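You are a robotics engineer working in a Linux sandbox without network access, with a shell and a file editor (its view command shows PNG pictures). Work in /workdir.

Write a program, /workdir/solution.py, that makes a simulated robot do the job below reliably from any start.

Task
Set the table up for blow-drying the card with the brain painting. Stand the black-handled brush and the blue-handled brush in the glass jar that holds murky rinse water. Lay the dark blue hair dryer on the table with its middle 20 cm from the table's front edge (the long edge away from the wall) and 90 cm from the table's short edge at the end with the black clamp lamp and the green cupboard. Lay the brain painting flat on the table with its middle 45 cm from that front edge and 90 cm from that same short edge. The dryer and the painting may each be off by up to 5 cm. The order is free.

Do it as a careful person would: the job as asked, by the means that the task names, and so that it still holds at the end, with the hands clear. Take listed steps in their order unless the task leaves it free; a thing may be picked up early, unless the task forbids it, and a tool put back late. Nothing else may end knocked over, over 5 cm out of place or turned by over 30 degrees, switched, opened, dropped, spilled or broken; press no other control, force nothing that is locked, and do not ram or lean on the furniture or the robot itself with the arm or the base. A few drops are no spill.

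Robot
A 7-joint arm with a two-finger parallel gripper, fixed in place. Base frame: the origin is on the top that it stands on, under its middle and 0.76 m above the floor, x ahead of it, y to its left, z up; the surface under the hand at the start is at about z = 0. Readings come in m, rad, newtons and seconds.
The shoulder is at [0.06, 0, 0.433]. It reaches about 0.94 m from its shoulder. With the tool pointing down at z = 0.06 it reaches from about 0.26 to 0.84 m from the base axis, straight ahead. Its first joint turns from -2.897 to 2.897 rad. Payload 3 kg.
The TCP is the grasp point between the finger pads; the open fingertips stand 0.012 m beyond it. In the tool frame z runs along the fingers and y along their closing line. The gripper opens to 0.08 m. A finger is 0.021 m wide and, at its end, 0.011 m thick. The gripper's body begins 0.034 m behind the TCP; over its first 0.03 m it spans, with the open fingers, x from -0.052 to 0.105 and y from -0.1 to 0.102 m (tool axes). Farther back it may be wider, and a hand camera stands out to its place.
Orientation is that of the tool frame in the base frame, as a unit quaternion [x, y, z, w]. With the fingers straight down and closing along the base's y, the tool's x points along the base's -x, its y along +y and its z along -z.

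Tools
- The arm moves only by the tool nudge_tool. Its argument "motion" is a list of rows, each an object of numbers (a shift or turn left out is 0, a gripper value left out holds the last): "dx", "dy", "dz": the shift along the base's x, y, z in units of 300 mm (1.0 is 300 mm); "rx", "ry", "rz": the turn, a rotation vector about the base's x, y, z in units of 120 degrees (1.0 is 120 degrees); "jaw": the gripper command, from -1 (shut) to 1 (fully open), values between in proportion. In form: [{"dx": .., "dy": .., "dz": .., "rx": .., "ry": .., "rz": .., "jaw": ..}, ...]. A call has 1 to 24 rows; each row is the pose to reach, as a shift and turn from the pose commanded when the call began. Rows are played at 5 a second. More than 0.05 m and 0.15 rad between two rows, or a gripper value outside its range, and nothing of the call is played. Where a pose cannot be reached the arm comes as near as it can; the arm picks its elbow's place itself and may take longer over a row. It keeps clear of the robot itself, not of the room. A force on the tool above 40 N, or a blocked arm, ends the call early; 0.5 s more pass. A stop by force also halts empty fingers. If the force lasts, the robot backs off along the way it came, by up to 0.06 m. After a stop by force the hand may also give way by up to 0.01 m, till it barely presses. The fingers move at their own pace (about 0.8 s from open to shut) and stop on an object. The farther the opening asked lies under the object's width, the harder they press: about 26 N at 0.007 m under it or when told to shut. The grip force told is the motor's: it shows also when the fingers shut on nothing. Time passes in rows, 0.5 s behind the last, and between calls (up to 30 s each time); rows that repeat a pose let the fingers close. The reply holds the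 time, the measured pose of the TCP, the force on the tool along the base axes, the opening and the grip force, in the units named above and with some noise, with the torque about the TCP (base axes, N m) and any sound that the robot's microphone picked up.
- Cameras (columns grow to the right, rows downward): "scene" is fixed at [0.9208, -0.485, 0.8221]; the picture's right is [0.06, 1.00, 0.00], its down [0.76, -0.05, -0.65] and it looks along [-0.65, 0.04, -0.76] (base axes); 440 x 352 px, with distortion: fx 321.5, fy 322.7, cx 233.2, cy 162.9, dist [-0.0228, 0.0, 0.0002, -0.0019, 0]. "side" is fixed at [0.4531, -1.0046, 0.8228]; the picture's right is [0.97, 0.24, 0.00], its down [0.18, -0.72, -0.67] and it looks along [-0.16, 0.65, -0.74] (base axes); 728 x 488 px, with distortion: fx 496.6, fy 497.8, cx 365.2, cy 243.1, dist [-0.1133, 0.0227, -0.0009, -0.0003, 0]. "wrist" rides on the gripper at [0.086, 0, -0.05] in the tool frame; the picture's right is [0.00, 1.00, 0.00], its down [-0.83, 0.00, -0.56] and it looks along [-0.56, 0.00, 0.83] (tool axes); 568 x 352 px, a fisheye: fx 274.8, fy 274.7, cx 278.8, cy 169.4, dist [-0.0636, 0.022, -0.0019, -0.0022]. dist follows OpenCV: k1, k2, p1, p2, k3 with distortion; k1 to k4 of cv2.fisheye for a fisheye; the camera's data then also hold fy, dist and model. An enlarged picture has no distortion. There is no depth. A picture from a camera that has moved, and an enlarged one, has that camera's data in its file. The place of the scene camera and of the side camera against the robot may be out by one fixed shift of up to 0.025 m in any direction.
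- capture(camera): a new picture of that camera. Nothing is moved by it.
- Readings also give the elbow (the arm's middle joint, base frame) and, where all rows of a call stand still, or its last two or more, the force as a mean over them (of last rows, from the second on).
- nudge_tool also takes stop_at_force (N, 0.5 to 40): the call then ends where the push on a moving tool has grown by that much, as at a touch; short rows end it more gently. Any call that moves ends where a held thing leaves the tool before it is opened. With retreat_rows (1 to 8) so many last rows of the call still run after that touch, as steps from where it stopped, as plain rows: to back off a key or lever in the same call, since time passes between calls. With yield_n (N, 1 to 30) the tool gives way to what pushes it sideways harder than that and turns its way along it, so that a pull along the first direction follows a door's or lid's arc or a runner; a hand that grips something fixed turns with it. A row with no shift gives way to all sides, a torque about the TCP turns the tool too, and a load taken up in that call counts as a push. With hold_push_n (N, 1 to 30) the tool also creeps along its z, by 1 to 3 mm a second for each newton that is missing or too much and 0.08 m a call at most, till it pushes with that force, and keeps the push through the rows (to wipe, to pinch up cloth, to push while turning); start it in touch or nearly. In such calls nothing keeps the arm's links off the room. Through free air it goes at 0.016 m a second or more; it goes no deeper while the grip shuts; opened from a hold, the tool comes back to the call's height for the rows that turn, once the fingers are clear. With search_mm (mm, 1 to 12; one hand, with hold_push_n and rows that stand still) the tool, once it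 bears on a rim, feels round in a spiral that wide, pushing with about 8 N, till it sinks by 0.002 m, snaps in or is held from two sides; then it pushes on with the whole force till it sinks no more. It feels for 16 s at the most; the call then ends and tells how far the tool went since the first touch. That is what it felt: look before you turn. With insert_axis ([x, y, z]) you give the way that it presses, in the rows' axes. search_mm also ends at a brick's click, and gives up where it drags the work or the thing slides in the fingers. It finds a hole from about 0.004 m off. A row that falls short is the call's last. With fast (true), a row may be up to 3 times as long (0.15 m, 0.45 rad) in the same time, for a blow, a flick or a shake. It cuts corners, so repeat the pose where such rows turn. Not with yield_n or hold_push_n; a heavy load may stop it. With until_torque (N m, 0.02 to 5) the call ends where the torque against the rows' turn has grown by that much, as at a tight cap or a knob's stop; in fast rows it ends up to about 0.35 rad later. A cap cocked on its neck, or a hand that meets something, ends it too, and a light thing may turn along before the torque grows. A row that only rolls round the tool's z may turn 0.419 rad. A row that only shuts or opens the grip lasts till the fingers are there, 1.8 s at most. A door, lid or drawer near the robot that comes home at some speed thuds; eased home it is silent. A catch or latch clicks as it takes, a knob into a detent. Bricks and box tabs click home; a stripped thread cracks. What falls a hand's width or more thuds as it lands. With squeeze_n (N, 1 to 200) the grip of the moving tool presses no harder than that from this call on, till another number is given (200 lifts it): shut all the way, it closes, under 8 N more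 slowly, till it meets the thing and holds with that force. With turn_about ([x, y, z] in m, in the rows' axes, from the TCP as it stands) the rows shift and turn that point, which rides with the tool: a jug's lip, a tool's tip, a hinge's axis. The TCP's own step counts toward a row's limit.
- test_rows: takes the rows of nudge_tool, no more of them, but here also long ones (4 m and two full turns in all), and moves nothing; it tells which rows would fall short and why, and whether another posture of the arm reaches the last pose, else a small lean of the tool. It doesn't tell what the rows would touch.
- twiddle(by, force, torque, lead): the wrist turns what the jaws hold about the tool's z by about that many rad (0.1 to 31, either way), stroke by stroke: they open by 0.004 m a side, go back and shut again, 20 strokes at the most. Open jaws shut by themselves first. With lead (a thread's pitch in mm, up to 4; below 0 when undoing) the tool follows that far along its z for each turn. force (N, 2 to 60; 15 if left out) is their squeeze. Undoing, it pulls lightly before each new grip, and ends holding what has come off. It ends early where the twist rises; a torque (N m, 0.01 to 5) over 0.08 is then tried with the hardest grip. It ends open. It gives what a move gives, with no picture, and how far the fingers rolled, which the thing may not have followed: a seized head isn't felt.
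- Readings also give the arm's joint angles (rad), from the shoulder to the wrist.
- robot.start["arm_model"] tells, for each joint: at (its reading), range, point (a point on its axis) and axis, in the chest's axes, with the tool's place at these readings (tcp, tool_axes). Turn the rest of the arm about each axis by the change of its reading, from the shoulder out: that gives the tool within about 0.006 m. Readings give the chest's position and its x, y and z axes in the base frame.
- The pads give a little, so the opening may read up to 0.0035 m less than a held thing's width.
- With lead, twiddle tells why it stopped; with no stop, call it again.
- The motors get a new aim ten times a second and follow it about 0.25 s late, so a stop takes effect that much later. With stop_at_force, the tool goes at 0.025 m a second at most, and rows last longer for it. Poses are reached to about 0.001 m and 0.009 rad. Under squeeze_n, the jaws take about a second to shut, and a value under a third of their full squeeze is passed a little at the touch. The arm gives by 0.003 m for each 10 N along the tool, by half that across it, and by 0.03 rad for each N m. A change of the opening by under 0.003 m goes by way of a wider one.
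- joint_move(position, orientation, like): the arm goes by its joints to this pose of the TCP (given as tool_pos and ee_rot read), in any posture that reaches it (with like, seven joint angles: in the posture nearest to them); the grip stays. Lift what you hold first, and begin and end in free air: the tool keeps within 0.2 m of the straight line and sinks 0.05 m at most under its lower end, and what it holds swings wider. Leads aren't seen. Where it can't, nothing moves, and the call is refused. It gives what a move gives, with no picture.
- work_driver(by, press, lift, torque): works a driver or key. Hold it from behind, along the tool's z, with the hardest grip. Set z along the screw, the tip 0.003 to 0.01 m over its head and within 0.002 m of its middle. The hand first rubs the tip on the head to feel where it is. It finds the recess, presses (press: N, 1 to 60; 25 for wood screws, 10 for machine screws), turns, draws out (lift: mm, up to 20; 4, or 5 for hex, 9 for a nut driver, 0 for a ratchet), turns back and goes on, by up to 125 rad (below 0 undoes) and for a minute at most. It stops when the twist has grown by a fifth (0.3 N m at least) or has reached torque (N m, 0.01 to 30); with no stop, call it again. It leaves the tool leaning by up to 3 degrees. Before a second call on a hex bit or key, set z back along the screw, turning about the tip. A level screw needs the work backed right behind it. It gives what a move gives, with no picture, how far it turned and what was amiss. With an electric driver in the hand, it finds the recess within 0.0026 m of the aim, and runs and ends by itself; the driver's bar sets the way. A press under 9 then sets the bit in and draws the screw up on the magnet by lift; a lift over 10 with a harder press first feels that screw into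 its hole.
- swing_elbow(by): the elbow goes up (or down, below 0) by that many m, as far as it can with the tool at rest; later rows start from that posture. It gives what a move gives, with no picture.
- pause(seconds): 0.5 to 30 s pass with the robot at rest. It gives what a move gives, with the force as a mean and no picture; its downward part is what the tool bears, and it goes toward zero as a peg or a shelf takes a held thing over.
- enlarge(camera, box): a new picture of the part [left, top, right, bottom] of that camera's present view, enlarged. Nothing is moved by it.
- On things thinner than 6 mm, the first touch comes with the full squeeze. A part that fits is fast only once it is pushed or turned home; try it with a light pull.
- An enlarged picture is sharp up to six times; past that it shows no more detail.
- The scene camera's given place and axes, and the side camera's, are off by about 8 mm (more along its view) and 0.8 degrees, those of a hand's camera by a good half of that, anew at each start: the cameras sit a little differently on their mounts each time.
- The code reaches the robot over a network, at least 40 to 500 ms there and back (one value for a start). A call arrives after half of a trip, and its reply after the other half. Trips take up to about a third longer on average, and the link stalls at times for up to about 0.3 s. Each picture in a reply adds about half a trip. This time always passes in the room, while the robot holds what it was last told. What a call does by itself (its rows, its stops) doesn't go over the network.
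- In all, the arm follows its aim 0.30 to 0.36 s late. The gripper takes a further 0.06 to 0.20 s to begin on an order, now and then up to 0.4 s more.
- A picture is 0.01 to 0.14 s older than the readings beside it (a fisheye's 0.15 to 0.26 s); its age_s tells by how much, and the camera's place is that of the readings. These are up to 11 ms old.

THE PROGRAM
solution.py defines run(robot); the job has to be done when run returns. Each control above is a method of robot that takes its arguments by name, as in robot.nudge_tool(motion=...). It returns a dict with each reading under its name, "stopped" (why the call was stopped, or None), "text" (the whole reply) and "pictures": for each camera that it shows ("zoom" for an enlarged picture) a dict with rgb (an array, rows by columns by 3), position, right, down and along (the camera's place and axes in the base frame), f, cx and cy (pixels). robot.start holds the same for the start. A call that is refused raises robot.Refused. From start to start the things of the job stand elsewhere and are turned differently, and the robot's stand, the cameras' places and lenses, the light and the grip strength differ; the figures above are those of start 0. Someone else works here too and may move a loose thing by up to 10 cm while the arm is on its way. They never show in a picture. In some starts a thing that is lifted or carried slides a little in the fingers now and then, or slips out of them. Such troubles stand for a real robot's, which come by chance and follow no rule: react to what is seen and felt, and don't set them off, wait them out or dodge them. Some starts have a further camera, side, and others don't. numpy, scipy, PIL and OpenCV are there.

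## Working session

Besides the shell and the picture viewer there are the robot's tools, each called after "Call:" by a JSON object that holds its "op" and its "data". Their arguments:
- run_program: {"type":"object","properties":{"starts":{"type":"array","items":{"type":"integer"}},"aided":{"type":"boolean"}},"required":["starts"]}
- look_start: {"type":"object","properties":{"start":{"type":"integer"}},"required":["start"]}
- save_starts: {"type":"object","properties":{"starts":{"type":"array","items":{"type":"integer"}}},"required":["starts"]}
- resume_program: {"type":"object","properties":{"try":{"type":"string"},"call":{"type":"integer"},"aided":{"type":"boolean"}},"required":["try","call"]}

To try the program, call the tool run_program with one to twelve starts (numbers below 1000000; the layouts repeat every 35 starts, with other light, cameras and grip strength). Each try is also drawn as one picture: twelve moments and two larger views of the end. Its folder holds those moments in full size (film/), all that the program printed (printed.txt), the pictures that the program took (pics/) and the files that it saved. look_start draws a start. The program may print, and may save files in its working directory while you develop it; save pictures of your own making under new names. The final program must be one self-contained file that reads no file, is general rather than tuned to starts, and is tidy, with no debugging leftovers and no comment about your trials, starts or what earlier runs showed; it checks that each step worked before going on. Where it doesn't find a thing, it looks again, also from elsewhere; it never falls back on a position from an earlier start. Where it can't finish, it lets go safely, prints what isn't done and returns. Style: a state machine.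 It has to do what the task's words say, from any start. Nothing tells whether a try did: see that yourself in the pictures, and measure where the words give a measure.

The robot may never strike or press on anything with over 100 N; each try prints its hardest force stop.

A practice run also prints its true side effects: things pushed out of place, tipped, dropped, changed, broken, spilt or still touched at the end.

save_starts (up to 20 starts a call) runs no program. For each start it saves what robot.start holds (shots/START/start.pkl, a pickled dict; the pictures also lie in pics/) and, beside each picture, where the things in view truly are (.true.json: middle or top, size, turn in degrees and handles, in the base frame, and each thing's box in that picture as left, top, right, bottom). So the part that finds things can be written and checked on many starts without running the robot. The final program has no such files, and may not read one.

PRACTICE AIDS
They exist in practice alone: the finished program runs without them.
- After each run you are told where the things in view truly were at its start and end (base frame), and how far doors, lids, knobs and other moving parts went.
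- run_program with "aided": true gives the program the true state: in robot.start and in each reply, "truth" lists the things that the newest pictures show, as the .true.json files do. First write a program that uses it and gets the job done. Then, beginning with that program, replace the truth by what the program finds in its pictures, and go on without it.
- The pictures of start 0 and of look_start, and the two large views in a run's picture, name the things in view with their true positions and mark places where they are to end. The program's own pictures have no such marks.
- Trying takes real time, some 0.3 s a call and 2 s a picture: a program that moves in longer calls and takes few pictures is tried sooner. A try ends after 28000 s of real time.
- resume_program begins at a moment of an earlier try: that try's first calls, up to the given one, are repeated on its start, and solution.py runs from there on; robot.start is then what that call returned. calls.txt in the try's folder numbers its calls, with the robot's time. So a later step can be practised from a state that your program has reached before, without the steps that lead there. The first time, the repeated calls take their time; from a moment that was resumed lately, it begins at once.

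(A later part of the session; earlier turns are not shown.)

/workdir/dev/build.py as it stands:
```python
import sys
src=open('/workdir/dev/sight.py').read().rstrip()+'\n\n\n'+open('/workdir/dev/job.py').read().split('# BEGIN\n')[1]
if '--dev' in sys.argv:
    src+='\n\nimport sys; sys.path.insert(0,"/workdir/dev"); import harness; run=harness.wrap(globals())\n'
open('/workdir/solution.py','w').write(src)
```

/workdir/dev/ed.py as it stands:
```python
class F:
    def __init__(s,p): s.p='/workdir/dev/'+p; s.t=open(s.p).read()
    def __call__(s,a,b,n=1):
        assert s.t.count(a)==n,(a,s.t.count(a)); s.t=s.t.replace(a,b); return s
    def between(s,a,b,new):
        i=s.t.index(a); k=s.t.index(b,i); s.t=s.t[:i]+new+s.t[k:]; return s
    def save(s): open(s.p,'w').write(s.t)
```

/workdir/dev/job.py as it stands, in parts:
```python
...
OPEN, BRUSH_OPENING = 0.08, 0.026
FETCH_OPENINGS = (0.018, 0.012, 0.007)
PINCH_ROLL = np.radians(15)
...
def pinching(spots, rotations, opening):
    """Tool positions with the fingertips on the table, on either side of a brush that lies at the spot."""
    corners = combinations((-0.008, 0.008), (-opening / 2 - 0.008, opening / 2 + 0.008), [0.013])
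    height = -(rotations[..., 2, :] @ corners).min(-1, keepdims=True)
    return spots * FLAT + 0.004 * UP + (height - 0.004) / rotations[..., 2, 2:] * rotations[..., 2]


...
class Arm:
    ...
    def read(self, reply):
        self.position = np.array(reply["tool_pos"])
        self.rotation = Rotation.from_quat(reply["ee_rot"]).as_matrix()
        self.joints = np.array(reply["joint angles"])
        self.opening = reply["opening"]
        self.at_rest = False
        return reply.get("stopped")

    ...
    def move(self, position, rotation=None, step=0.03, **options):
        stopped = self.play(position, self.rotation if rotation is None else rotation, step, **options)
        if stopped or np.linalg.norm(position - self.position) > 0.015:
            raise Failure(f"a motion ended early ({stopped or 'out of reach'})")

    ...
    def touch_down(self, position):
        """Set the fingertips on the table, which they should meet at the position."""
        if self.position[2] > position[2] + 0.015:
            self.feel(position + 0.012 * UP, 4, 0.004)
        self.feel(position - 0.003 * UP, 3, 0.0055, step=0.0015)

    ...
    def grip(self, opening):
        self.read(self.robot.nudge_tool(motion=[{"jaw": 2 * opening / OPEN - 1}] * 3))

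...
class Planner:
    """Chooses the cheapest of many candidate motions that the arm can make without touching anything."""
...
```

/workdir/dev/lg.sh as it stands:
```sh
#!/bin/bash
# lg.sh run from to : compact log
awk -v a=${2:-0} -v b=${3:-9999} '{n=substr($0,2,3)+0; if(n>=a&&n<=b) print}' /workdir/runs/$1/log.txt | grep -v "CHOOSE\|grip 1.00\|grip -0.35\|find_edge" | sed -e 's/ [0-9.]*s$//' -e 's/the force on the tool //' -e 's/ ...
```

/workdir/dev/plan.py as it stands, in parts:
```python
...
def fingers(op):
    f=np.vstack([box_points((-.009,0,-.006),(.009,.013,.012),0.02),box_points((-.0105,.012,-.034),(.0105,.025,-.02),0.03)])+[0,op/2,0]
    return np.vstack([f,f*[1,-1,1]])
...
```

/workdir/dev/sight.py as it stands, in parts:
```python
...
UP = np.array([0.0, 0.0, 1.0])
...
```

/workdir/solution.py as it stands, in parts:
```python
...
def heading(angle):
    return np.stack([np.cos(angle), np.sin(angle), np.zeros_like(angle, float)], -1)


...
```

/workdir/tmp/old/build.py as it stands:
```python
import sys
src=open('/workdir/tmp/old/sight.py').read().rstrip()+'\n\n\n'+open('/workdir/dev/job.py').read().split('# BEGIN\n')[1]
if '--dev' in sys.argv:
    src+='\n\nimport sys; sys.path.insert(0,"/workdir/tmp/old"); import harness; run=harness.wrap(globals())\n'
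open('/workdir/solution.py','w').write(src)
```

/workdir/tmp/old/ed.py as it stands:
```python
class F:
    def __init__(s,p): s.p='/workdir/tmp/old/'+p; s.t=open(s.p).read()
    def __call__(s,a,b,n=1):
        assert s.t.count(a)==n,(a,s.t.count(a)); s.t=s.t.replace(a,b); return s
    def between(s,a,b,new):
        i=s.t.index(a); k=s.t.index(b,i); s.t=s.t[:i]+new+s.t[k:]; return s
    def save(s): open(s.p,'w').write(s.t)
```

```bash
cd /workdir/dev && cp job.py ../tmp/job_v10c.py && cat p1.py && (python3 p1.py > ../tmp/p1_old.txt 2>&1 &) ; sleep 5; python3 - <<'E'
from ed import F
F('job.py')("""                 [(-0.028, -0.1, -0.12), (0.028, 0.1, -0.075)],
""","""                 [(-0.028, -0.1, -0.12), (0.028, 0.1, -0.075)],
                 [(-0.043, -0.08, -0.11), (0.043, 0.08, -0.06)],
""")("3, 0.0055, step=0.0015)","3, 0.0055, step=0.001)")("""        if abs(roll) < PINCH_ROLL:
            arm.grip(0.003)
            arm.move(arm.position + 0.003 * UP)
        arm.move(arm.position + path.positions[4] - path.positions[2], step=0.008)
""","""        draw = path.positions[4] - path.positions[2]
        if abs(roll) < PINCH_ROLL:
            arm.grip(0.003)
            arm.move(arm.position + 0.003 * UP)
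            arm.move(arm.position + draw, step=0.008)
        else:
            arm.move(arm.position + draw - 0.001 * UP, step=0.005, hold_push_n=3)
""").save()
E
time python3 p1.py > ../tmp/p1_new.txt 2>&1; sleep 10; diff ../tmp/p1_old.txt ../tmp/p1_new.txt | cut -c1-220 | head -80
```

```text
# planner on true layouts
import sys; sys.path.insert(0,'/workdir/dev')
from job import *
import vis,time,types
np.set_printoptions(precision=2,suppress=True,linewidth=200)
NAMES={'round brush':BRUSHES[0],'flat brush':BRUSHES[1]}
def true_scene(T,table):
    sc=Scene(); sc.table=table
    c=lambda n:np.array(T[n]['centre'])*FLAT
    sc.jar=Sighting(c('rinse water jar'),0,1)
    y=np.radians(T['hair dryer']['yaw']); sc.dryer=Sighting(c('hair dryer')+about_z(y)@[0,0.071,0],y,1)
    k=np.array(T['brain painting']['corners']); sc.card=Sighting(c('brain painting'),np.arctan2(*(k[1]-k[0])[1::-1]),1)
    for n,b in NAMES.items():
        y=np.radians(T[n]['yaw']); sc.lying[b]=Sighting(c(n)-(b.tip+b.butt)/2*heading(y),y,1)
    return sc
def setup(s):
    st=vis.start(s); o,a,u,v=vis.frame(s)
    sc=true_scene(vis.things(s),Table(np.array([*o,0]),a))
    arm=Arm(types.SimpleNamespace(start=st))
    return st,sc,Planner(Kinematics(st),arm,sc)
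def simulate(s,st,sc,P):
    out=[]; t=time.time(); cam=np.array(st['pictures']['scene']['position'])
    for it in range(8):
        for b in list(sc.lying):
            p=P.brush_grasp(b)
            if p: break
        else: p=None
        if p:
            seen=sc.lying.pop(b); _,_,skew,reach=p.choice; d=heading(seen.yaw+skew)
            h=Hold(b,b.length-reach,d@p.rotations[-1])
            K=P.kinematics; at=p.positions[1].copy(); P.arm.opening=0.005
            if gap(placed(h.sweep(),at,p.rotations[1]),sc.jar_spheres())<0.02: at[2]=JAR_HEIGHT+h.ahead+0.06; out.append('RISE')
            j,ok=K.solve(at[None],p.rotations[1:2],p.joints[None]); P.arm.joints=j[0]
            if not ok[0] or P.clearance(j,0.005,sc.obstacles())[0]<0.01: out.append('BADRISE')
            q=P.insertion(h,sc.jar.place,cam)
            out.append('%s f%d t%d s%d e%d'%(b.name[:4],p.choice[0],round(np.degrees(p.choice[1])),round(np.degrees(skew)),reach*1000))
            if q is None: out.append('NOINS'); continue
            try: r=len(P.route(q.joints,h))
            except Failure: r='NOROUTE'
            out.append('b%d l%d d%d r%s;'%(np.degrees(abs(wrap(q.choice[0]-np.arctan2(*(cam-sc.jar.place)[1::-1])))),round(np.degrees(q.choice[1])),q.choice[3]*1000,r))
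            e=-heading(q.choice[0]); f=sc.jar.place-0.031*e+0.008*UP
            sc.standing[b]=(f,f+b.length*unit(0.062*e+0.097*UP)); P.arm.joints=q.joints
            continue
        for b in list(sc.lying):
            p=P.brush_fetch(b)
            if p: break
        else: p=None
        if p:
            sh=p.positions[4]-p.positions[2]; sc.lying[b].place=sc.lying[b].place+sh
            out.append('FETCH %s %s t%d r%d x%d;'%(b.name[:4],np.round((sh@about_z(sc.table.yaw))[:2]*100),np.degrees(p.choice[2]),np.degrees(p.choice[3]),p.choice[4]*1000)); continue
        way=list(filter(None,(P.brush_grasp(b,False) for b in sc.lying)))
        if way or not sc.dryer_is_placed(0.02):
            p=P.dryer_move(way,True)
            if not p: out.append('NODRYER'); break
            R=p.rotations[-1]@p.rotations[0].T; turn=np.arctan2(R[1,0],R[0,0])
            sc.dryer=Sighting((p.positions[-2]-R@(p.positions[1]-sc.dryer.place))*FLAT,sc.dryer.yaw+turn,1)
            out.append('%s h%d t%d lean%d up%d;'%('dry' if sc.dryer_is_placed(.01) else 'PARK' if p.positions[2,2]-p.positions[1,2]>0.01 else 'DRAG',round(np.degrees(wrap(sc.dryer.yaw-sc.table.yaw))-81),np.degrees(turn),np.degrees(np.arccos(min(1,-p.rotations[0][2,2]))),round(100*(p.positions[2,2]-p.positions[1,2]))))
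            continue
        break
    if sc.lying: out.append('LEFT')
    p=P.card_slide(); out.append('card q3=%.1f'%p.joints[2] if p else 'NOCARD')
    return ' '.join(out)+' %.0fs'%(time.time()-t)
if __name__=='__main__':
    for s in map(int,sys.argv[1:]) if sys.argv[1:] else range(35):
        print(s,simulate(s,*setup(s)),flush=True)
1,2c1,2
< 0 blue f1 t10 s0 e45 b132 l15 d18 r3; FETCH blac [ 0. -9.] t0 r0 x0; RISE blac f0 t10 s0 e45 b117 l15 d18 r3; dry h15 t-15 lean15 up5; card q3=0.4 3s
< 1 blue f0 t10 s0 e45 b123 l15 d18 r3; blac f1 t10 s0 e45 b123 l15 d18 r3; dry h15 t-81 lean15 up5; card q3=0.4 2s
---
> 0 blue f1 t10 s0 e45 b132 l15 d18 r3; FETCH blac [ 0. -9.] t0 r0 x0; RISE blac f0 t10 s0 e45 b117 l15 d18 r3; dry h15 t-15 lean15 up5; card q3=0.4 4s
> 1 blue f0 t10 s0 e45 b123 l15 d18 r3; blac f1 t10 s0 e45 b123 l15 d18 r3; dry h15 t-81 lean15 up5; card q3=0.4 3s
5,6c5,6
< 4 blue f0 t10 s0 e45 b125 l15 d18 r3; blac f0 t10 s0 e45 b125 l15 d18 r3; dry h15 t-133 lean11 up5; card q3=0.4 2s
< 5 blac f1 t10 s0 e45 b121 l15 d18 r3; FETCH blue [-16.  -6.] t-20 r0 x-15; blue f1 t10 s0 e45 b121 l15 d18 r3; dry h15 t-124 lean11 up5; card q3=0.4 2s
---
> 4 blue f0 t10 s0 e45 b125 l15 d18 r3; blac f0 t10 s0 e45 b125 l15 d18 r3; dry h15 t-133 lean11 up5; card q3=0.4 3s
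> 5 blac f1 t10 s0 e45 b121 l15 d18 r3; FETCH blue [-16.  -6.] t-20 r0 x-15; blue f1 t10 s0 e45 b121 l15 d18 r3; dry h15 t-124 lean11 up5; card q3=0.4 4s
12,13c12,13
< 11 blue f0 t10 s0 e45 b124 l15 d18 r3; blac f0 t10 s0 e45 b124 l15 d18 r3; dry h-15 t145 lean15 up5; card q3=0.4 3s
< 12 blue f1 t10 s0 e45 b126 l15 d18 r3; blac f1 t10 s0 e45 b126 l15 d18 r3; dry h-15 t47 lean14 up5; card q3=0.4 4s
---
> 11 blue f0 t10 s0 e45 b124 l15 d18 r3; blac f0 t10 s0 e45 b124 l15 d18 r3; dry h-15 t145 lean15 up5; card q3=0.4 2s
> 12 blue f1 t10 s0 e45 b126 l15 d18 r3; blac f1 t10 s0 e45 b126 l15 d18 r3; dry h-15 t47 lean14 up5; card q3=0.4 3s
16c16
< 15 blue f1 t10 s0 e45 b127 l15 d18 r3; blac f1 t10 s0 e45 b127 l15 d18 r3; dry h15 t-45 lean8 up5; card q3=0.4 2s
---
> 15 blue f1 t10 s0 e45 b127 l15 d18 r3; blac f1 t10 s0 e45 b127 l15 d18 r3; dry h15 t-45 lean8 up5; card q3=0.4 3s
20c20
< 19 blue f0 t10 s0 e45 b125 l15 d18 r3; blac f1 t10 s0 e45 b110 l5 d18 r3; dry h-15 t151 lean14 up5; card q3=0.0 3s
---
> 19 blue f0 t10 s0 e45 b125 l15 d18 r3; blac f1 t10 s0 e45 b110 l5 d18 r3; dry h-15 t151 lean14 up5; card q3=0.0 2s
24c24
< 23 blac f0 t10 s0 e45 b121 l15 d18 r3; FETCH blue [2. 5.] t-10 r0 x0; RISE blue f1 t10 s0 e45 b148 l15 d35 r3; dry h-90 t81 lean34 up5; card q3=0.4 4s
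---
> 23 blac f0 t10 s0 e45 b121 l15 d18 r3; FETCH blue [2. 5.] t-10 r0 x0; RISE blue f1 t10 s0 e45 b148 l15 d35 r3; dry h-90 t81 lean34 up5; card q3=0.4 3s
31c31
< 30 blac f1 t10 s0 e45 b137 l15 d18 r3; FETCH blue [-5.  7.] t0 r14 x0; blue f1 t10 s0 e45 b137 l15 d18 r3; dry h0 t-11 lean15 up5; card q3=0.4 4s
---
> 30 blac f1 t10 s0 e45 b137 l15 d18 r3; FETCH blue [-5.  7.] t0 r14 x0; blue f1 t10 s0 e45 b137 l15 d18 r3; dry h0 t-11 lean15 up5; card q3=0.4 3s
33,34c33,34
< 32 blue f1 t10 s0 e45 b132 l15 d18 r3; blac f0 t10 s0 e45 b132 l15 d18 r3; dry h15 t-12 lean15 up5; card q3=0.4 3s
< 33 blue f1 t10 s0 e45 b91 l5 d18 r3; RISE blac f0 t10 s0 e45 b106 l5 d18 r3; dry h15 t-33 lean14 up5; card q3=0.4 3s
---
> 32 blue f1 t10 s0 e45 b132 l15 d18 r3; blac f0 t10 s0 e45 b132 l15 d18 r3; dry h15 t-12 lean15 up5; card q3=0.4 2s
> 33 blue f1 t10 s0 e45 b91 l5 d18 r3; RISE blac f0 t10 s0 e45 b106 l5 d18 r3; dry h15 t-33 lean14 up5; card q3=0.4 2s
real	1m35.834s
user	1m34.083s
sys	0m0.421s
```

```bash
cd /workdir && python3 dev/build.py --dev && grep -c "forced" solution.py
```

```text
0
```

Call:
{"op": "run_program", "data": {"starts": [30,380,23,0,2,3,5,31], "aided": true}}

```text
start 30: the program ran to its end; ended at 1240 s after 754 calls; force stops 0; side effects: none; picture: runs/045_start30/film.png
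truly, at the start (base frame, m): flat brush middle [0.349, -0.446, 0.004], turned -96.0 degrees; rinse water jar middle [0.154, -0.592, 0.053], turned -98.0 degrees; round brush middle [0.323, -0.776, 0.004], turned -161.0 degrees; hair dryer middle [0.572, -0.546, 0.046], turned 47.0 degrees; work table front strip top [0.265, -0.654, 0.0], turned -45.0 degrees; brain painting middle [0.553, -0.32, 0.001]; paint-stained table middle top [0.439, -0.368, 0.0], turned -45.0 degrees; black lamp head middle [0.442, -0.039, 0.422], turned to -0.0 degrees (shut -25.0, open 40.0); indigo paint pan middle [0.516, -0.128, 0.008], turned -43.0 degrees; blank card middle [0.392, -0.074, 0.0]; violet paint pan middle [0.534, -0.144, 0.008], turned -43.0 degrees; sap green paint pan middle [0.552, -0.161, 0.008], turned -43.0 degrees; speckled paint box middle [0.561, -0.165, 0.009], turned -43.0 degrees; burnt sienna paint pan middle [0.57, -0.178, 0.008], turned -43.0 degrees; cobalt blue paint pan middle [0.54, -0.102, 0.008], turned -43.0 degrees; lamp black paint pan middle [0.588, -0.195, 0.008], turned -43.0 degrees
truly, at the end (base frame, m): flat brush middle [0.168, -0.584, 0.086], turned -150.0 degrees; rinse water jar middle [0.154, -0.592, 0.053], turned -98.0 degrees; round brush middle [0.166, -0.576, 0.083], turned -156.0 degrees; hair dryer middle [0.395, -0.681, 0.046], turned 23.0 degrees; work table front strip top [0.265, -0.654, 0.0], turned -45.0 degrees; brain painting middle [0.567, -0.499, 0.001]; paint-stained table middle top [0.439, -0.368, 0.0], turned -45.0 degrees; cool shot button middle [0.419, -0.657, 0.031], slid to -0.0 (shut 0.0, open 0.004); dryer speed switch middle [0.45, -0.672, 0.045], slid to -0.0 (shut 0.0, open 0.016); dryer filter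 lid middle [0.47, -0.572, 0.047], turned to -0.0 degrees (shut 0.0, open 110.0); dryer heat switch middle [0.461, -0.689, 0.041], slid to 0.016 (shut 0.0, open 0.016)
truly, parts that move: black lamp head turns from -25 (shut) to 40 (open) degrees: -0 at the start, -0 to -0 on the way, -0 at the end; dryer filter lid turns from 0 (shut) to 110 (open) degrees: -0 at the start, -0 to -0 on the way, -0 at the end; cool shot button slides from 0 (shut) to 4 (open) mm: -0 at the start, -0 to -0 on the way, -0 at the end; dryer speed switch slides from 0 (shut) to 16 (open) mm: -0 at the start, -0 to -0 on the way, -0 at the end; dryer heat switch slides from 0 (shut) to 16 (open) mm: 16 at the start, 16 to 16 on the way, 16 at the end
GRASP_BRUSH: the fingers have not closed on the blue-handled brush
FETCH_BRUSH: the blue-handled brush has not come along
FETCH_BRUSH: the blue-handled brush has not come along
GRASP_DRYER: a motion ended early (stopped in row 7: the held thing left the tool; the commanded pose is now the measured one)
Done.

start 380: the program ran to its end; ended at 574 s after 318 calls; force stops 0; side effects: none; picture: runs/045_start380/film.png
truly, at the start (base frame, m): flat brush middle [0.349, -0.446, 0.004], turned -96.0 degrees; rinse water jar middle [0.154, -0.592, 0.053], turned -98.0 degrees; round brush middle [0.323, -0.776, 0.004], turned -161.0 degrees; hair dryer middle [0.572, -0.546, 0.046], turned 47.0 degrees; work table front strip top [0.265, -0.654, 0.0], turned -45.0 degrees; brain painting middle [0.553, -0.32, 0.001]; paint-stained table middle top [0.439, -0.368, 0.0], turned -45.0 degrees; black lamp head middle [0.442, -0.039, 0.422], turned to -0.0 degrees (shut -25.0, open 40.0); dryer filter lid middle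 [0.596, -0.415, 0.047], turned to -0.0 degrees (shut 0.0, open 110.0)
truly, at the end (base frame, m): flat brush middle [0.139, -0.586, 0.086], turned -16.0 degrees; rinse water jar middle [0.154, -0.592, 0.053], turned -98.0 degrees; round brush middle [0.142, -0.597, 0.077], turned -23.0 degrees; hair dryer middle [0.402, -0.674, 0.046], turned 40.0 degrees; work table front strip top [0.265, -0.654, 0.0], turned -45.0 degrees; brain painting middle [0.565, -0.496, 0.001]; paint-stained table middle top [0.439, -0.368, 0.0], turned -45.0 degrees; cool shot button middle [0.418, -0.644, 0.031], slid to -0.0 (shut 0.0, open 0.004); dryer filter lid middle [0.442, -0.547, 0.047], turned to -0.0 degrees (shut 0.0, open 110.0); dryer speed switch middle [0.452, -0.649, 0.045], slid to -0.0 (shut 0.0, open 0.016); dryer heat switch middle [0.468, -0.661, 0.041], slid to 0.016 (shut 0.0, open 0.016)
truly, parts that move: black lamp head turns from -25 (shut) to 40 (open) degrees: -0 at the start, -0 to -0 on the way, -0 at the end; dryer filter lid turns from 0 (shut) to 110 (open) degrees: -0 at the start, -0 to -0 on the way, -0 at the end; cool shot button slides from 0 (shut) to 4 (open) mm: -0 at the start, -0 to -0 on the way, -0 at the end; dryer speed switch slides from 0 (shut) to 16 (open) mm: -0 at the start, -0 to -0 on the way, -0 at the end; dryer heat switch slides from 0 (shut) to 16 (open) mm: 16 at the start, 16 to 16 on the way, 16 at the end; white lamp head turns from -25 (shut) to 40 (open) degrees: -0 at the start, -0 to -0 on the way, -0 at the end
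Done.

start 23: the program ran to its end; ended at 529 s after 327 calls; force stops 0; side effects: none; picture: runs/045_start23/film.png
truly, at the start (base frame, m): flat brush middle [0.368, -0.552, 0.004], turned -45.0 degrees; rinse water jar middle [0.091, -0.547, 0.053], turned 175.0 degrees; round brush middle [0.222, -0.583, 0.004], turned 56.0 degrees; hair dryer middle [0.641, -0.521, 0.046], turned -135.0 degrees; work table front strip top [0.265, -0.654, 0.0], turned -45.0 degrees; brain painting middle [0.553, -0.32, 0.001]; paint-stained table middle top [0.438, -0.368, 0.0], turned -45.0 degrees; black lamp head middle [0.442, -0.039, 0.422], turned to -0.0 degrees (shut -25.0, open 40.0)
truly, at the end (base frame, m): flat brush middle [0.08, -0.562, 0.087], turned 31.0 degrees; rinse water jar middle [0.091, -0.547, 0.053], turned 175.0 degrees; round brush middle [0.101, -0.55, 0.076], turned 133.0 degrees; hair dryer middle [0.385, -0.677, 0.046], turned -53.0 degrees; work table front strip top [0.265, -0.654, 0.0], turned -45.0 degrees; brain painting middle [0.561, -0.498, 0.001]; paint-stained table middle top [0.438, -0.368, 0.0], turned -45.0 degrees; dryer speed switch middle [0.408, -0.728, 0.045], slid to -0.0 (shut 0.0, open 0.016); dryer heat switch middle [0.394, -0.743, 0.041], slid to 0.016 (shut 0.0, open 0.016); cool shot button middle [0.415, -0.694, 0.031], slid to -0.0 (shut 0.0, open 0.004)
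truly, parts that move: black lamp head turns from -25 (shut) to 40 (open) degrees: -0 at the start, -0 to -0 on the way, -0 at the end; dryer filter lid turns from 0 (shut) to 110 (open) degrees: -0 at the start, -0 to -0 on the way, -0 at the end; dryer heat switch slides from 0 (shut) to 16 (open) mm: 16 at the start, 16 to 16 on the way, 16 at the end; dryer speed switch slides from 0 (shut) to 16 (open) mm: -0 at the start, -0 to -0 on the way, -0 at the end; cool shot button slides from 0 (shut) to 4 (open) mm: -0 at the start, -0 to -0 on the way, -0 at the end; white lamp head turns from -25 (shut) to 40 (open) degrees: -0 at the start, -0 to -0 on the way, -0 at the end
Done.

start 0: the program ran to its end; ended at 546 s after 320 calls; force stops 0; side effects: none; picture: runs/045_start0/film.png
truly, at the start (base frame, m): flat brush middle [0.368, -0.552, 0.004], turned -45.0 degrees; rinse water jar middle [0.14, -0.453, 0.053], turned -116.0 degrees; round brush middle [0.255, -0.674, 0.004], turned 161.0 degrees; hair dryer middle [0.492, -0.438, 0.046], turned 66.0 degrees; work table front strip top [0.265, -0.654, 0.0], turned -45.0 degrees; brain painting middle [0.553, -0.32, 0.001]; paint-stained table middle top [0.438, -0.368, 0.0], turned -45.0 degrees
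truly, at the end (base frame, m): flat brush middle [0.159, -0.445, 0.088], turned -120.0 degrees; rinse water jar middle [0.14, -0.453, 0.053], turned -116.0 degrees; round brush middle [0.146, -0.445, 0.076], turned -130.0 degrees; hair dryer middle [0.395, -0.676, 0.046], turned 52.0 degrees; work table front strip top [0.265, -0.654, 0.0], turned -45.0 degrees; brain painting middle [0.564, -0.499, 0.001]; paint-stained table middle top [0.438, -0.368, 0.0], turned -45.0 degrees; dryer filter lid middle [0.41, -0.544, 0.047], turned to -0.0 degrees (shut 0.0, open 110.0); cool shot button middle [0.405, -0.644, 0.031], slid to -0.0 (shut 0.0, open 0.004); dryer speed switch middle [0.439, -0.642, 0.045], slid to -0.0 (shut 0.0, open 0.016)
truly, parts that move: cool shot button slides from 0 (shut) to 4 (open) mm: -0 at the start, -0 to -0 on the way, -0 at the end; dryer speed switch slides from 0 (shut) to 16 (open) mm: -0 at the start, -0 to -0 on the way, -0 at the end; dryer filter lid turns from 0 (shut) to 110 (open) degrees: -0 at the start, -0 to -0 on the way, -0 at the end; dryer heat switch slides from 0 (shut) to 16 (open) mm: 16 at the start, 16 to 16 on the way, 16 at the end; white lamp head turns from -25 (shut) to 40 (open) degrees: -0 at the start, -0 to -0 on the way, -0 at the end; black lamp head turns from -25 (shut) to 40 (open) degrees: -0 at the start, -0 to -0 on the way, -0 at the end
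Done.

start 2: the program ran to its end; ended at 487 s after 313 calls; force stops 0; side effects: none; picture: runs/045_start2/film.png
truly, at the start (base frame, m): flat brush middle [0.41, 0.226, 0.004], turned 45.0 degrees; rinse water jar middle [0.285, -0.196, 0.053], turned 21.0 degrees; round brush middle [0.709, 0.219, 0.004], turned -135.0 degrees; hair dryer middle [0.281, 0.302, 0.046], turned 48.0 degrees; work table front strip top [0.513, 0.124, 0.0], turned 45.0 degrees; brain painting middle [0.179, 0.412, 0.001]; paint-stained table middle top [0.226, 0.297, 0.0], turned 45.0 degrees; dryer filter lid middle [0.303, 0.433, 0.047], turned to -0.0 degrees (shut 0.0, open 110.0); cool shot button middle [0.293, 0.334, 0.031], slid to -0.0 (shut 0.0, open 0.004); black lamp head middle [-0.102, 0.301, 0.422], turned to -0.0 degrees (shut -25.0, open 40.0); viridian paint pan middle [0.086, 0.482, 0.008], turned 47.0 degrees; lamp black paint pan middle [0.053, 0.447, 0.008], turned 47.0 degrees; olive green paint pan middle [0.103, 0.5, 0.008], turned 47.0 degrees; burnt sienna paint pan middle [0.037, 0.429, 0.008], turned 47.0 degrees; yellow ochre paint pan middle [0.12, 0.518, 0.008], turned 47.0 degrees; sap green paint pan middle [0.02, 0.411, 0.008], turned 47.0 degrees
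truly, at the end (base frame, m): flat brush middle [0.268, -0.203, 0.088], turned 5.0 degrees; rinse water jar middle [0.285, -0.196, 0.053], turned 21.0 degrees; round brush middle [0.264, -0.196, 0.084], turned 1.0 degrees; hair dryer middle [0.535, 0.251, 0.046], turned 112.0 degrees; work table front strip top [0.513, 0.124, 0.0], turned 45.0 degrees; brain painting middle [0.351, 0.427, 0.001]; paint-stained table middle top [0.226, 0.297, 0.0], turned 45.0 degrees
truly, parts that move: dryer filter lid turns from 0 (shut) to 110 (open) degrees: -0 at the start, -0 to -0 on the way, -0 at the end; cool shot button slides from 0 (shut) to 4 (open) mm: -0 at the start, -0 to -0 on the way, -0 at the end; black lamp head turns from -25 (shut) to 40 (open) degrees: -0 at the start, -0 to -0 on the way, -0 at the end; white lamp head turns from -25 (shut) to 40 (open) degrees: -0 at the start, -0 to -0 on the way, -0 at the end; dryer heat switch slides from 0 (shut) to 16 (open) mm: 16 at the start, 16 to 16 on the way, 16 at the end; dryer speed switch slides from 0 (shut) to 16 (open) mm: -0 at the start, -0 to -0 on the way, -0 at the end
Done.

start 3: the program ran to its end; ended at 777 s after 458 calls; force stops 0; side effects: none; picture: runs/045_start3/film.png
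truly, at the start (base frame, m): flat brush middle [0.343, -0.337, 0.004], turned 119.0 degrees; rinse water jar middle [0.027, -0.511, 0.053], turned -161.0 degrees; round brush middle [0.248, -0.673, 0.004], turned 106.0 degrees; hair dryer middle [0.553, -0.605, 0.046], turned -130.0 degrees; work table front strip top [0.265, -0.654, 0.0], turned -45.0 degrees; brain painting middle [0.553, -0.32, 0.001]; paint-stained table middle top [0.439, -0.368, 0.0], turned -45.0 degrees
truly, at the end (base frame, m): flat brush middle [0.039, -0.499, 0.086], turned -135.0 degrees; rinse water jar middle [0.027, -0.511, 0.053], turned -161.0 degrees; round brush middle [0.034, -0.492, 0.082], turned -144.0 degrees; hair dryer middle [0.377, -0.68, 0.046], turned 10.0 degrees; work table front strip top [0.265, -0.654, 0.0], turned -45.0 degrees; brain painting middle [0.566, -0.497, 0.001]; paint-stained table middle top [0.439, -0.368, 0.0], turned -45.0 degrees
truly, parts that move: dryer heat switch slides from 0 (shut) to 16 (open) mm: 16 at the start, 16 to 16 on the way, 16 at the end; dryer speed switch slides from 0 (shut) to 16 (open) mm: -0 at the start, -0 to -0 on the way, -0 at the end; dryer filter lid turns from 0 (shut) to 110 (open) degrees: -0 at the start, -0 to -0 on the way, -0 at the end; cool shot button slides from 0 (shut) to 4 (open) mm: -0 at the start, -0 to -0 on the way, -0 at the end; white lamp head turns from -25 (shut) to 40 (open) degrees: -0 at the start, -0 to -0 on the way, -0 at the end; black lamp head turns from -25 (shut) to 40 (open) degrees: -0 at the start, -0 to -0 on the way, -0 at the end
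Done.

start 5: the program ran to its end; ended at 821 s after 515 calls; force stops 1, the hardest at 40 N; side effects: none; picture: runs/045_start5/film.png
truly, at the start (base frame, m): flat brush middle [0.308, -0.404, 0.004], turned 180.0 degrees; rinse water jar middle [-0.001, -0.356, 0.053], turned -135.0 degrees; round brush middle [0.446, -0.72, 0.004], turned 95.0 degrees; hair dryer middle [0.578, -0.512, 0.047], turned 176.0 degrees; work table front strip top [0.265, -0.654, 0.0], turned -45.0 degrees; brain painting middle [0.553, -0.32, 0.001]; paint-stained table middle top [0.439, -0.368, 0.0], turned -45.0 degrees; dryer filter lid middle [0.461, -0.575, 0.047], turned to -0.0 degrees (shut 0.0, open 110.0); dryer heat switch middle [0.522, -0.475, 0.041], slid to 0.016 (shut 0.0, open 0.016); dryer speed switch middle [0.525, -0.495, 0.045], slid to -0.0 (shut 0.0, open 0.016); black lamp head middle [0.442, -0.039, 0.422], turned to -0.0 degrees (shut -25.0, open 40.0); cool shot button middle [0.546, -0.523, 0.031], slid to -0.0 (shut 0.0, open 0.004)
truly, at the end (base frame, m): flat brush middle [0.01, -0.341, 0.087], turned -155.0 degrees; rinse water jar middle [-0.001, -0.356, 0.053], turned -135.0 degrees; round brush middle [0.018, -0.346, 0.084], turned -150.0 degrees; hair dryer middle [0.394, -0.676, 0.048], turned 23.0 degrees; work table front strip top [0.265, -0.654, 0.0], turned -45.0 degrees; brain painting middle [0.566, -0.489, 0.001]; paint-stained table middle top [0.439, -0.368, 0.0], turned -45.0 degrees
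truly, parts that move: dryer filter lid turns from 0 (shut) to 110 (open) degrees: -0 at the start, -0 to -0 on the way, -0 at the end; dryer heat switch slides from 0 (shut) to 16 (open) mm: 16 at the start, 16 to 16 on the way, 16 at the end; dryer speed switch slides from 0 (shut) to 16 (open) mm: -0 at the start, -0 to -0 on the way, -0 at the end; black lamp head turns from -25 (shut) to 40 (open) degrees: -0 at the start, -0 to -0 on the way, -0 at the end; cool shot button slides from 0 (shut) to 4 (open) mm: -0 at the start, -0 to -0 on the way, -0 at the end; white lamp head turns from -25 (shut) to 40 (open) degrees: -0 at the start, -0 to -0 on the way, -0 at the end
GRASP_BRUSH: the fingers have not closed on the blue-handled brush
SHOW_BRUSH: the blue-handled brush is not seen in the fingers
LAY_DRYER: a motion ended early (stopped in row 14: the held thing left the tool; the commanded pose is now the measured one)
Done.

start 31: the program ran to its end; ended at 549 s after 329 calls; force stops 0; side effects: none; picture: runs/045_start31/film.png
truly, at the start (base frame, m): flat brush middle [0.281, -0.43, 0.004], turned -163.0 degrees; rinse water jar middle [0.073, -0.337, 0.053], turned -86.0 degrees; round brush middle [0.385, -0.725, 0.004], turned 31.0 degrees; hair dryer middle [0.606, -0.546, 0.046], turned -37.0 degrees; work table front strip top [0.265, -0.654, 0.0], turned -45.0 degrees; brain painting middle [0.553, -0.32, 0.001]; paint-stained table middle top [0.438, -0.368, 0.0], turned -45.0 degrees; white lamp head middle [0.846, -0.311, 0.442], turned to -0.0 degrees (shut -25.0, open 40.0); black lamp head middle [0.442, -0.039, 0.422], turned to -0.0 degrees (shut -25.0, open 40.0); bottle cap middle [0.781, -0.067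, 0.099], turned -44.0 degrees; bottle cap middle [0.728, -0.014, 0.099], turned -30.0 degrees; turquoise paint pan middle [0.647, -0.202, 0.008], turned -43.0 degrees; lime green paint pan middle [0.665, -0.219, 0.008], turned -43.0 degrees; viridian paint pan middle [0.623, -0.228, 0.008], turned -43.0 degrees; bottle cap middle [0.675, 0.039, 0.099], turned -30.0 degrees; grey paint pan middle [0.612, -0.169, 0.008], turned -43.0 degrees
truly, at the end (base frame, m): flat brush middle [0.086, -0.346, 0.086], turned 147.0 degrees; rinse water jar middle [0.073, -0.337, 0.053], turned -86.0 degrees; round brush middle [0.087, -0.357, 0.086], turned 157.0 degrees; hair dryer middle [0.393, -0.676, 0.046], turned 23.0 degrees; work table front strip top [0.265, -0.654, 0.0], turned -45.0 degrees; brain painting middle [0.565, -0.496, 0.001]; paint-stained table middle top [0.438, -0.368, 0.0], turned -45.0 degrees
truly, parts that move: white lamp head turns from -25 (shut) to 40 (open) degrees: -0 at the start, -0 to -0 on the way, -0 at the end; black lamp head turns from -25 (shut) to 40 (open) degrees: -0 at the start, -0 to -0 on the way, -0 at the end; dryer speed switch slides from 0 (shut) to 16 (open) mm: -0 at the start, -0 to -0 on the way, -0 at the end; cool shot button slides from 0 (shut) to 4 (open) mm: -0 at the start, -0 to -0 on the way, -0 at the end; dryer heat switch slides from 0 (shut) to 16 (open) mm: 16 at the start, 16 to 16 on the way, 16 at the end; dryer filter lid turns from 0 (shut) to 110 (open) degrees: -0 at the start, -0 to -0 on the way, -0 at the end
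Done.
```

```bash
cd /workdir && for r in 045_start30 045_start5 045_start3; do echo == $r; dev/lg.sh $r 70 999 | grep -v "dryer [0-9]\|card [0-9]\|jar [0-9]\|standing\|SURVEY\|RECOVER\|grip -0.[57]\|brush b.* [257] " | cut -c1-130; done | head -150
```

```text
== 045_start30
[ 79 119] GRASP_BRUSH black [1. 0.175 0. 0.045]
[ 83 126] brush black 1 0.60 err [-1 1 -1]
[ 87 140] stop: row 15: changed by as much as [0.3549, -0.3934, 0.0136] [0.6, -0.2, 1.1]
[ 88 142] grip -1.00 -> 0.0048
[ 89 144] AIM_BRUSH black 
[ 96 155] held 0.91 swing -1 slide 4 true-believed [1. 1. 1.] open 0.0048
[ 96 155] STAND_BRUSH black 
[ 99 163] held 0.83 swing -1 slide 4 true-believed [ 2. -0. 2.] open 0.0048
[115 188] FETCH_BRUSH blue [1. 0. 0. 0.314 0. ]
[119 197] brush blue- 1 0.94 err [ 1 -3 0]
[123 210] stop: row 14: changed by as much as [0.3087, -0.7805, 0.0179] [-1.0, -0.9, 0.5]
[126 215] stop: row 4: changed by as much as [0.3085, -0.7802, 0.017] [-0.6, 1.1, 0.5]
[128 218] grip -0.82 -> 0.0065
[129 220] stop: row 5: changed by as much as [0.3091, -0.7802, 0.0161] [0.5, -0.6, 0.2]
[182 300] GRASP_BRUSH blue [1. 0.175 0. 0.045]
[189 323] stop: row 17: changed by as much as [0.3789, -0.6852, 0.0137] [0.1, 0.7, 0.5]
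[190 324] grip -1.00 -> 0.0001
[190 324] PRINT GRASP_BRUSH: the fingers have not closed on the blue
[240 395] FETCH_BRUSH blue [0. 1. 0. 0.314 0. ]
[244 407] brush blue- 1 0.94 err [ 4 3 -1]
[248 420] stop: row 14: changed by as much as [0.4028, -0.7475, 0.0178] [-0.2, -0.6, 0.6]
[251 425] stop: row 5: changed by as much as [0.4029, -0.7473, 0.0168] [0.0, -0.1, 1.2]
[253 428] grip -0.82 -> 0.0064
[254 430] stop: row 4: changed by as much as [0.4033, -0.7477, 0.0177] [0.5, -0.5, 2.2]
[301 499] PRINT FETCH_BRUSH: the blue has not come along
[357 581] FETCH_BRUSH blue [0. 1. 0. 0.314 0. ]
[361 594] brush blue- 1 0.94 err [ 4 3 -1]
[365 608] stop: row 15: changed by as much as [0.4008, -0.748, 0.0177] [-1.0, -0.5, 1.0]
[368 612] stop: row 5: changed by as much as [0.4022, -0.7476, 0.0168] [0.3, -0.5, 0.9]
[370 615] grip -0.82 -> 0.0067
[371 617] stop: row 6: changed by as much as [0.4024, -0.748, 0.0175] [-0.7, -1.5, 0.8]
[419 688] PRINT FETCH_BRUSH: the blue has not come along
[474 764] FETCH_BRUSH blue [ 1. 1. -0.175 0.244 0. ]
[482 789] stop: row 15: changed by as much as [0.3946, -0.7432, 0.0182] [-1.1, 0.1, 1.3]
[485 793] stop: row 5: changed by as much as [0.3959, -0.7428, 0.0174] [0.0, -0.4, 1.0]
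[487 796] grip -0.82 -> 0.0068
[488 798] stop: row 6: changed by as much as [0.3957, -0.7442, 0.0169] [0.7, 0.8, 1.0]
[490 801] grip -0.93 -> 0.0068
[543 880] GRASP_BRUSH blue [1. 0.175 0. 0.045]
[554 910] grip -1.00 -> 0.0049
[555 913] AIM_BRUSH blue 
[562 922] held 1.03 swing 1 slide 8 true-believed [ 5. -0. 2.] open 0.0049
[562 922] STAND_BRUSH blue 
[565 930] held 0.74 swing -1 slide 8 true-believed [5. 0. 1.] open 0.0049
[582 957] GRASP_DRYER [19 39]
[588 975] grip -1.00 -> 0.0633
[589 978] stop: row 7: the held thing left the tool; the commanded [0.5008, -0.5201, 0.0936] [0.1, -0.3, 0.2]
[589 978] PRINT GRASP_DRYER: a motion ended early (stopped in row 7: the held thing left the tool; the commanded pose is now the m
[641 1056] GRASP_DRYER [19 33]
[647 1075] grip -1.00 -> 0.0626
[648 1077] LAY_DRYER 
[652 1087] stop: row 7: changed by as much as [0.3365, -0.625, 0.0433] [-0.1, 0.0, -2.2]
[699 1152] SLIDE_CARD [0.785 0. ]
[705 1170] stop: row 15: changed by as much as [0.5553, -0.3178, 0.013] [-0.8, 0.3, 0.6]
[754 1240] PRINT Done.
[754 1240] END real
== 045_start5
[ 72 94] FETCH_BRUSH blue [ 0. 0. -0.349 0. -0.015]
[ 77 111] brush blue- 1 0.96 err [-1 -1 0]
[ 81 125] stop: row 15: changed by as much as [0.4446, -0.7167, 0.0149] [0.5, -0.3, 0.7]
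[ 84 129] stop: row 4: changed by as much as [0.4459, -0.7176, 0.015] [-0.6, -1.0, 1.0]
[ 86 132] stop: row 3: the held thing left the tool; the commanded [0.445, -0.7168, 0.0158] [-0.3, 0.3, 0.3]
[ 86 132] grip -0.82 -> 0.0200
[ 87 134] stop: row 5: changed by as much as [0.4456, -0.7173, 0.0153] [0.2, -0.2, 0.1]
[ 89 136] grip -0.93 -> 0.0068
[137 202] GRASP_BRUSH blue [1. 0.175 0. 0.045]
[142 215] brush blue- 1 0.96 err [ 0 -2 0]
[146 229] stop: row 15: changed by as much as [0.2962, -0.6903, 0.0137] [-0.6, -0.1, 1.2]
[147 230] grip -1.00 -> 0.0000
[147 230] PRINT GRASP_BRUSH: the fingers have not closed on the blue
[195 292] GRASP_BRUSH blue [1. 0. 0. 0.045]
[201 307] brush blue- 1 0.98 err [ 0 -2 1]
[206 322] stop: row 1: passed its limit at 40 [0.3557, -0.7129, 0.0122] [-1.1, -1.2, 1.0]
[206 322] grip -1.00 -> 0.0088
[207 324] AIM_BRUSH blue 
[214 336] held -0.01 None true-believed [ 201. -449. 155.] open 0.0088
[214 336] SHOW_BRUSH blue 
[219 343] held 0.03 None true-believed [ 187. -256. 125.] open 0.0088
[219 343] PRINT SHOW_BRUSH: the blue is not seen in the fingers
[271 418] GRASP_BRUSH blue [1. 0. 0. 0.045]
[275 431] brush blue- 1 0.98 err [ 0 -1 0]
[279 444] stop: row 16: changed by as much as [0.3555, -0.7124, 0.0124] [-0.2, -0.5, 1.0]
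[280 446] grip -1.00 -> 0.0053
[281 449] AIM_BRUSH blue 
[288 460] held 0.84 swing 1 slide 6 true-believed [ 3. 1. -1.] open 0.0054
[288 460] STAND_BRUSH blue 
[291 468] held 0.73 swing -0 slide 8 true-believed [ 3. -0. -1.] open 0.0054
[312 501] GRASP_BRUSH black [1. 0.175 0. 0.045]
[315 505] brush black 1 0.83 err [1 1 1]
[319 519] stop: row 15: changed by as much as [0.3623, -0.4025, 0.0137] [0.1, -0.8, 0.2]
[320 521] grip -1.00 -> 0.0049
[321 523] AIM_BRUSH black 
[328 534] held 0.95 swing 0 slide 7 true-believed [ 3. -0. 2.] open 0.0049
[328 534] STAND_BRUSH black 
[331 542] held 0.59 swing -2 slide 12 true-believed [ 3. -1. 2.] open 0.0049
[349 569] GRASP_DRYER [33 33]
[356 588] grip -1.00 -> 0.0616
[357 590] LAY_DRYER 
[358 594] stop: row 14: the held thing left the tool; the commanded [0.5091, -0.5869, 0.1003] [-0.4, 0.4, 0.9]
[358 594] PRINT LAY_DRYER: a motion ended early (stopped in row 14: the held thing left the tool; the commanded pose is now the me
[407 658] GRASP_DRYER [12 33]
[414 677] grip -1.00 -> 0.0651
[415 679] LAY_DRYER 
[419 691] stop: row 7: changed by as much as [0.3358, -0.6209, 0.0499] [1.1, -0.6, -1.0]
[461 741] SLIDE_CARD [2.356 0. ]
[468 760] stop: row 15: changed by as much as [0.6083, -0.3879, 0.0134] [1.0, 0.5, 0.1]
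[515 820] PRINT Done.
[515 820] END real
== 045_start3
[ 79 116] GRASP_BRUSH black [1. 0.175 0. 0.045]
[ 86 136] stop: row 17: changed by as much as [0.3708, -0.3864, 0.0138] [0.0, 0.4, 1.6]
[ 87 138] grip -1.00 -> 0.0050
[ 88 140] AIM_BRUSH black 
[ 95 152] held 0.93 swing 0 slide 9 true-believed [4. 0. 1.] open 0.0049
[ 95 152] STAND_BRUSH black 
[ 98 161] held 0.83 swing -1 slide 7 true-believed [ 3. -0. 1.] open 0.0049
[114 187] FETCH_BRUSH blue [ 0. 1. 0. 0. -0.015]
[117 194] brush blue- 1 0.76 err [-1 -5 -2]
[121 208] stop: row 16: changed by as much as [0.2477, -0.678, 0.012] [0.7, -0.4, 0.0]
[124 213] stop: row 4: changed by as much as [0.2478, -0.6789, 0.012] [-0.3, -0.6, 0.3]
[126 216] grip -0.82 -> 0.0078
[127 218] stop: row 5: changed by as much as [0.2473, -0.6784, 0.0126] [0.0, 0.3, 1.8]
[129 221] grip -0.93 -> 0.0065
[176 289] FETCH_BRUSH blue [0. 1. 0. 0. 0.03]
[179 298] brush blue- 1 0.90 err [ 1 -4 1]
[183 312] stop: row 18: changed by as much as [0.1751, -0.5717, 0.0119] [0.4, 1.1, 0.8]
[186 318] stop: row 6: changed by as much as [0.174, -0.5716, 0.0119] [0.8, 0.6, 0.9]
[188 321] grip -0.82 -> 0.0074
[189 322] stop: row 3: changed by as much as [0.174, -0.5727, 0.0128] [0.5, -0.7, 1.1]
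[191 326] grip -0.93 -> 0.0067
[242 401] FETCH_BRUSH blue [4. 1. 0. 0. 0.03]
[252 435] stop: row 19: changed by as much as [0.2176, -0.4068, 0.0122] [0.3, 0.2, 0.3]
[255 439] stop: row 5: changed by as much as [0.2173, -0.4078, 0.012] [-0.1, -1.2, 0.4]
[257 442] grip -0.82 -> 0.0079
[258 444] stop: row 5: changed by as much as [0.217, -0.4085, 0.0121] [-1.5, 0.2, 0.7]
[260 447] grip -0.93 -> 0.0070
[310 518] GRASP_BRUSH blue [1. 0.175 0. 0.045]
[316 530] brush blue- 1 0.97 err [ 0 -4 0]
[321 546] stop: row 17: changed by as much as [0.2496, -0.4437, 0.0137] [-0.2, 0.9, 0.6]
[322 547] grip -1.00 -> 0.0056
[323 550] AIM_BRUSH blue 
[330 562] held 0.99 swing 1 slide 10 true-believed [ 5. -0. 2.] open 0.0055
[330 562] STAND_BRUSH blue 
[333 570] held 0.76 swing -1 slide 7 true-believed [5. 0. 1.] open 0.0055
[349 596] GRASP_DRYER [14 33]
[356 617] grip -1.00 -> 0.0629
[357 620] LAY_DRYER 
[361 634] stop: row 7: changed by as much as [0.3356, -0.627, 0.0488] [-0.8, -0.3, 1.5]
[404 692] SLIDE_CARD [3.927 0. ]
```

```bash
cd /workdir/dev && python3 - <<'E'
from ed import F
F('job.py')("""        self.read(self.robot.nudge_tool(motion=[{"jaw": 2 * opening / OPEN - 1}] * 3))
""","""        \"\"\"Set the opening, a second time if a stop has halted the fingers.\"\"\"
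        for _ in range(2):
            if not self.read(self.robot.nudge_tool(motion=[{"jaw": 2 * opening / OPEN - 1}] * 3)):
                return
""")("""        for opening in FETCH_OPENINGS:
            arm.grip(opening)
            arm.touch_down(pinching(seen.place + along * heading(seen.yaw), arm.rotation, opening))
""","""        towards_upper_finger = np.clip(4 * arm.rotation[2, 1], -1, 1) * arm.rotation[:, 1]
        for opening in FETCH_OPENINGS:
            spot = seen.place + along * heading(seen.yaw) + (FETCH_OPENINGS[0] - opening) / 2 * towards_upper_finger
            arm.grip(opening)
            arm.touch_down(pinching(spot, arm.rotation, opening))
""")("""        arm.touch_down(path.positions[-1])
        arm.grip(0.0)
""","""        arm.touch_down(path.positions[-1])
        arm.move(arm.position + 0.0005 * UP)
        arm.grip(0.0)
""").save()
E
cd .. && python3 dev/build.py --dev && cat >> solution.py <<'E'

_bp = Planner.best_path
def _forced(self, choices, costs, *a, **k):
    if choices.shape[0] == 5:
        forced = _bp(self, choices, costs + 50 * (np.abs(choices[3]) < PINCH_ROLL), *a, **k)
        return forced
    return _bp(self, choices, costs, *a, **k)
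Planner.best_path = _forced
E
tail -20 solution.py; awk 'length>120' dev/job.py
```

```text
def run(robot):
    job = Job(robot)
    state = State.FIND_TABLE
    while state is not State.FINISH:
        state = job.step(state)
    remaining = job.scene.remaining(LAST_TOLERANCE)
    print("Not done: " + "; ".join(remaining) if remaining else "Done.")


import sys; sys.path.insert(0,"/workdir/dev"); import harness; run=harness.wrap(globals())

_bp = Planner.best_path
def _forced(self, choices, costs, *a, **k):
    if choices.shape[0] == 5:
        forced = _bp(self, choices, costs + 50 * (np.abs(choices[3]) < PINCH_ROLL), *a, **k)
        return forced
    return _bp(self, choices, costs, *a, **k)
Planner.best_path = _forced
```

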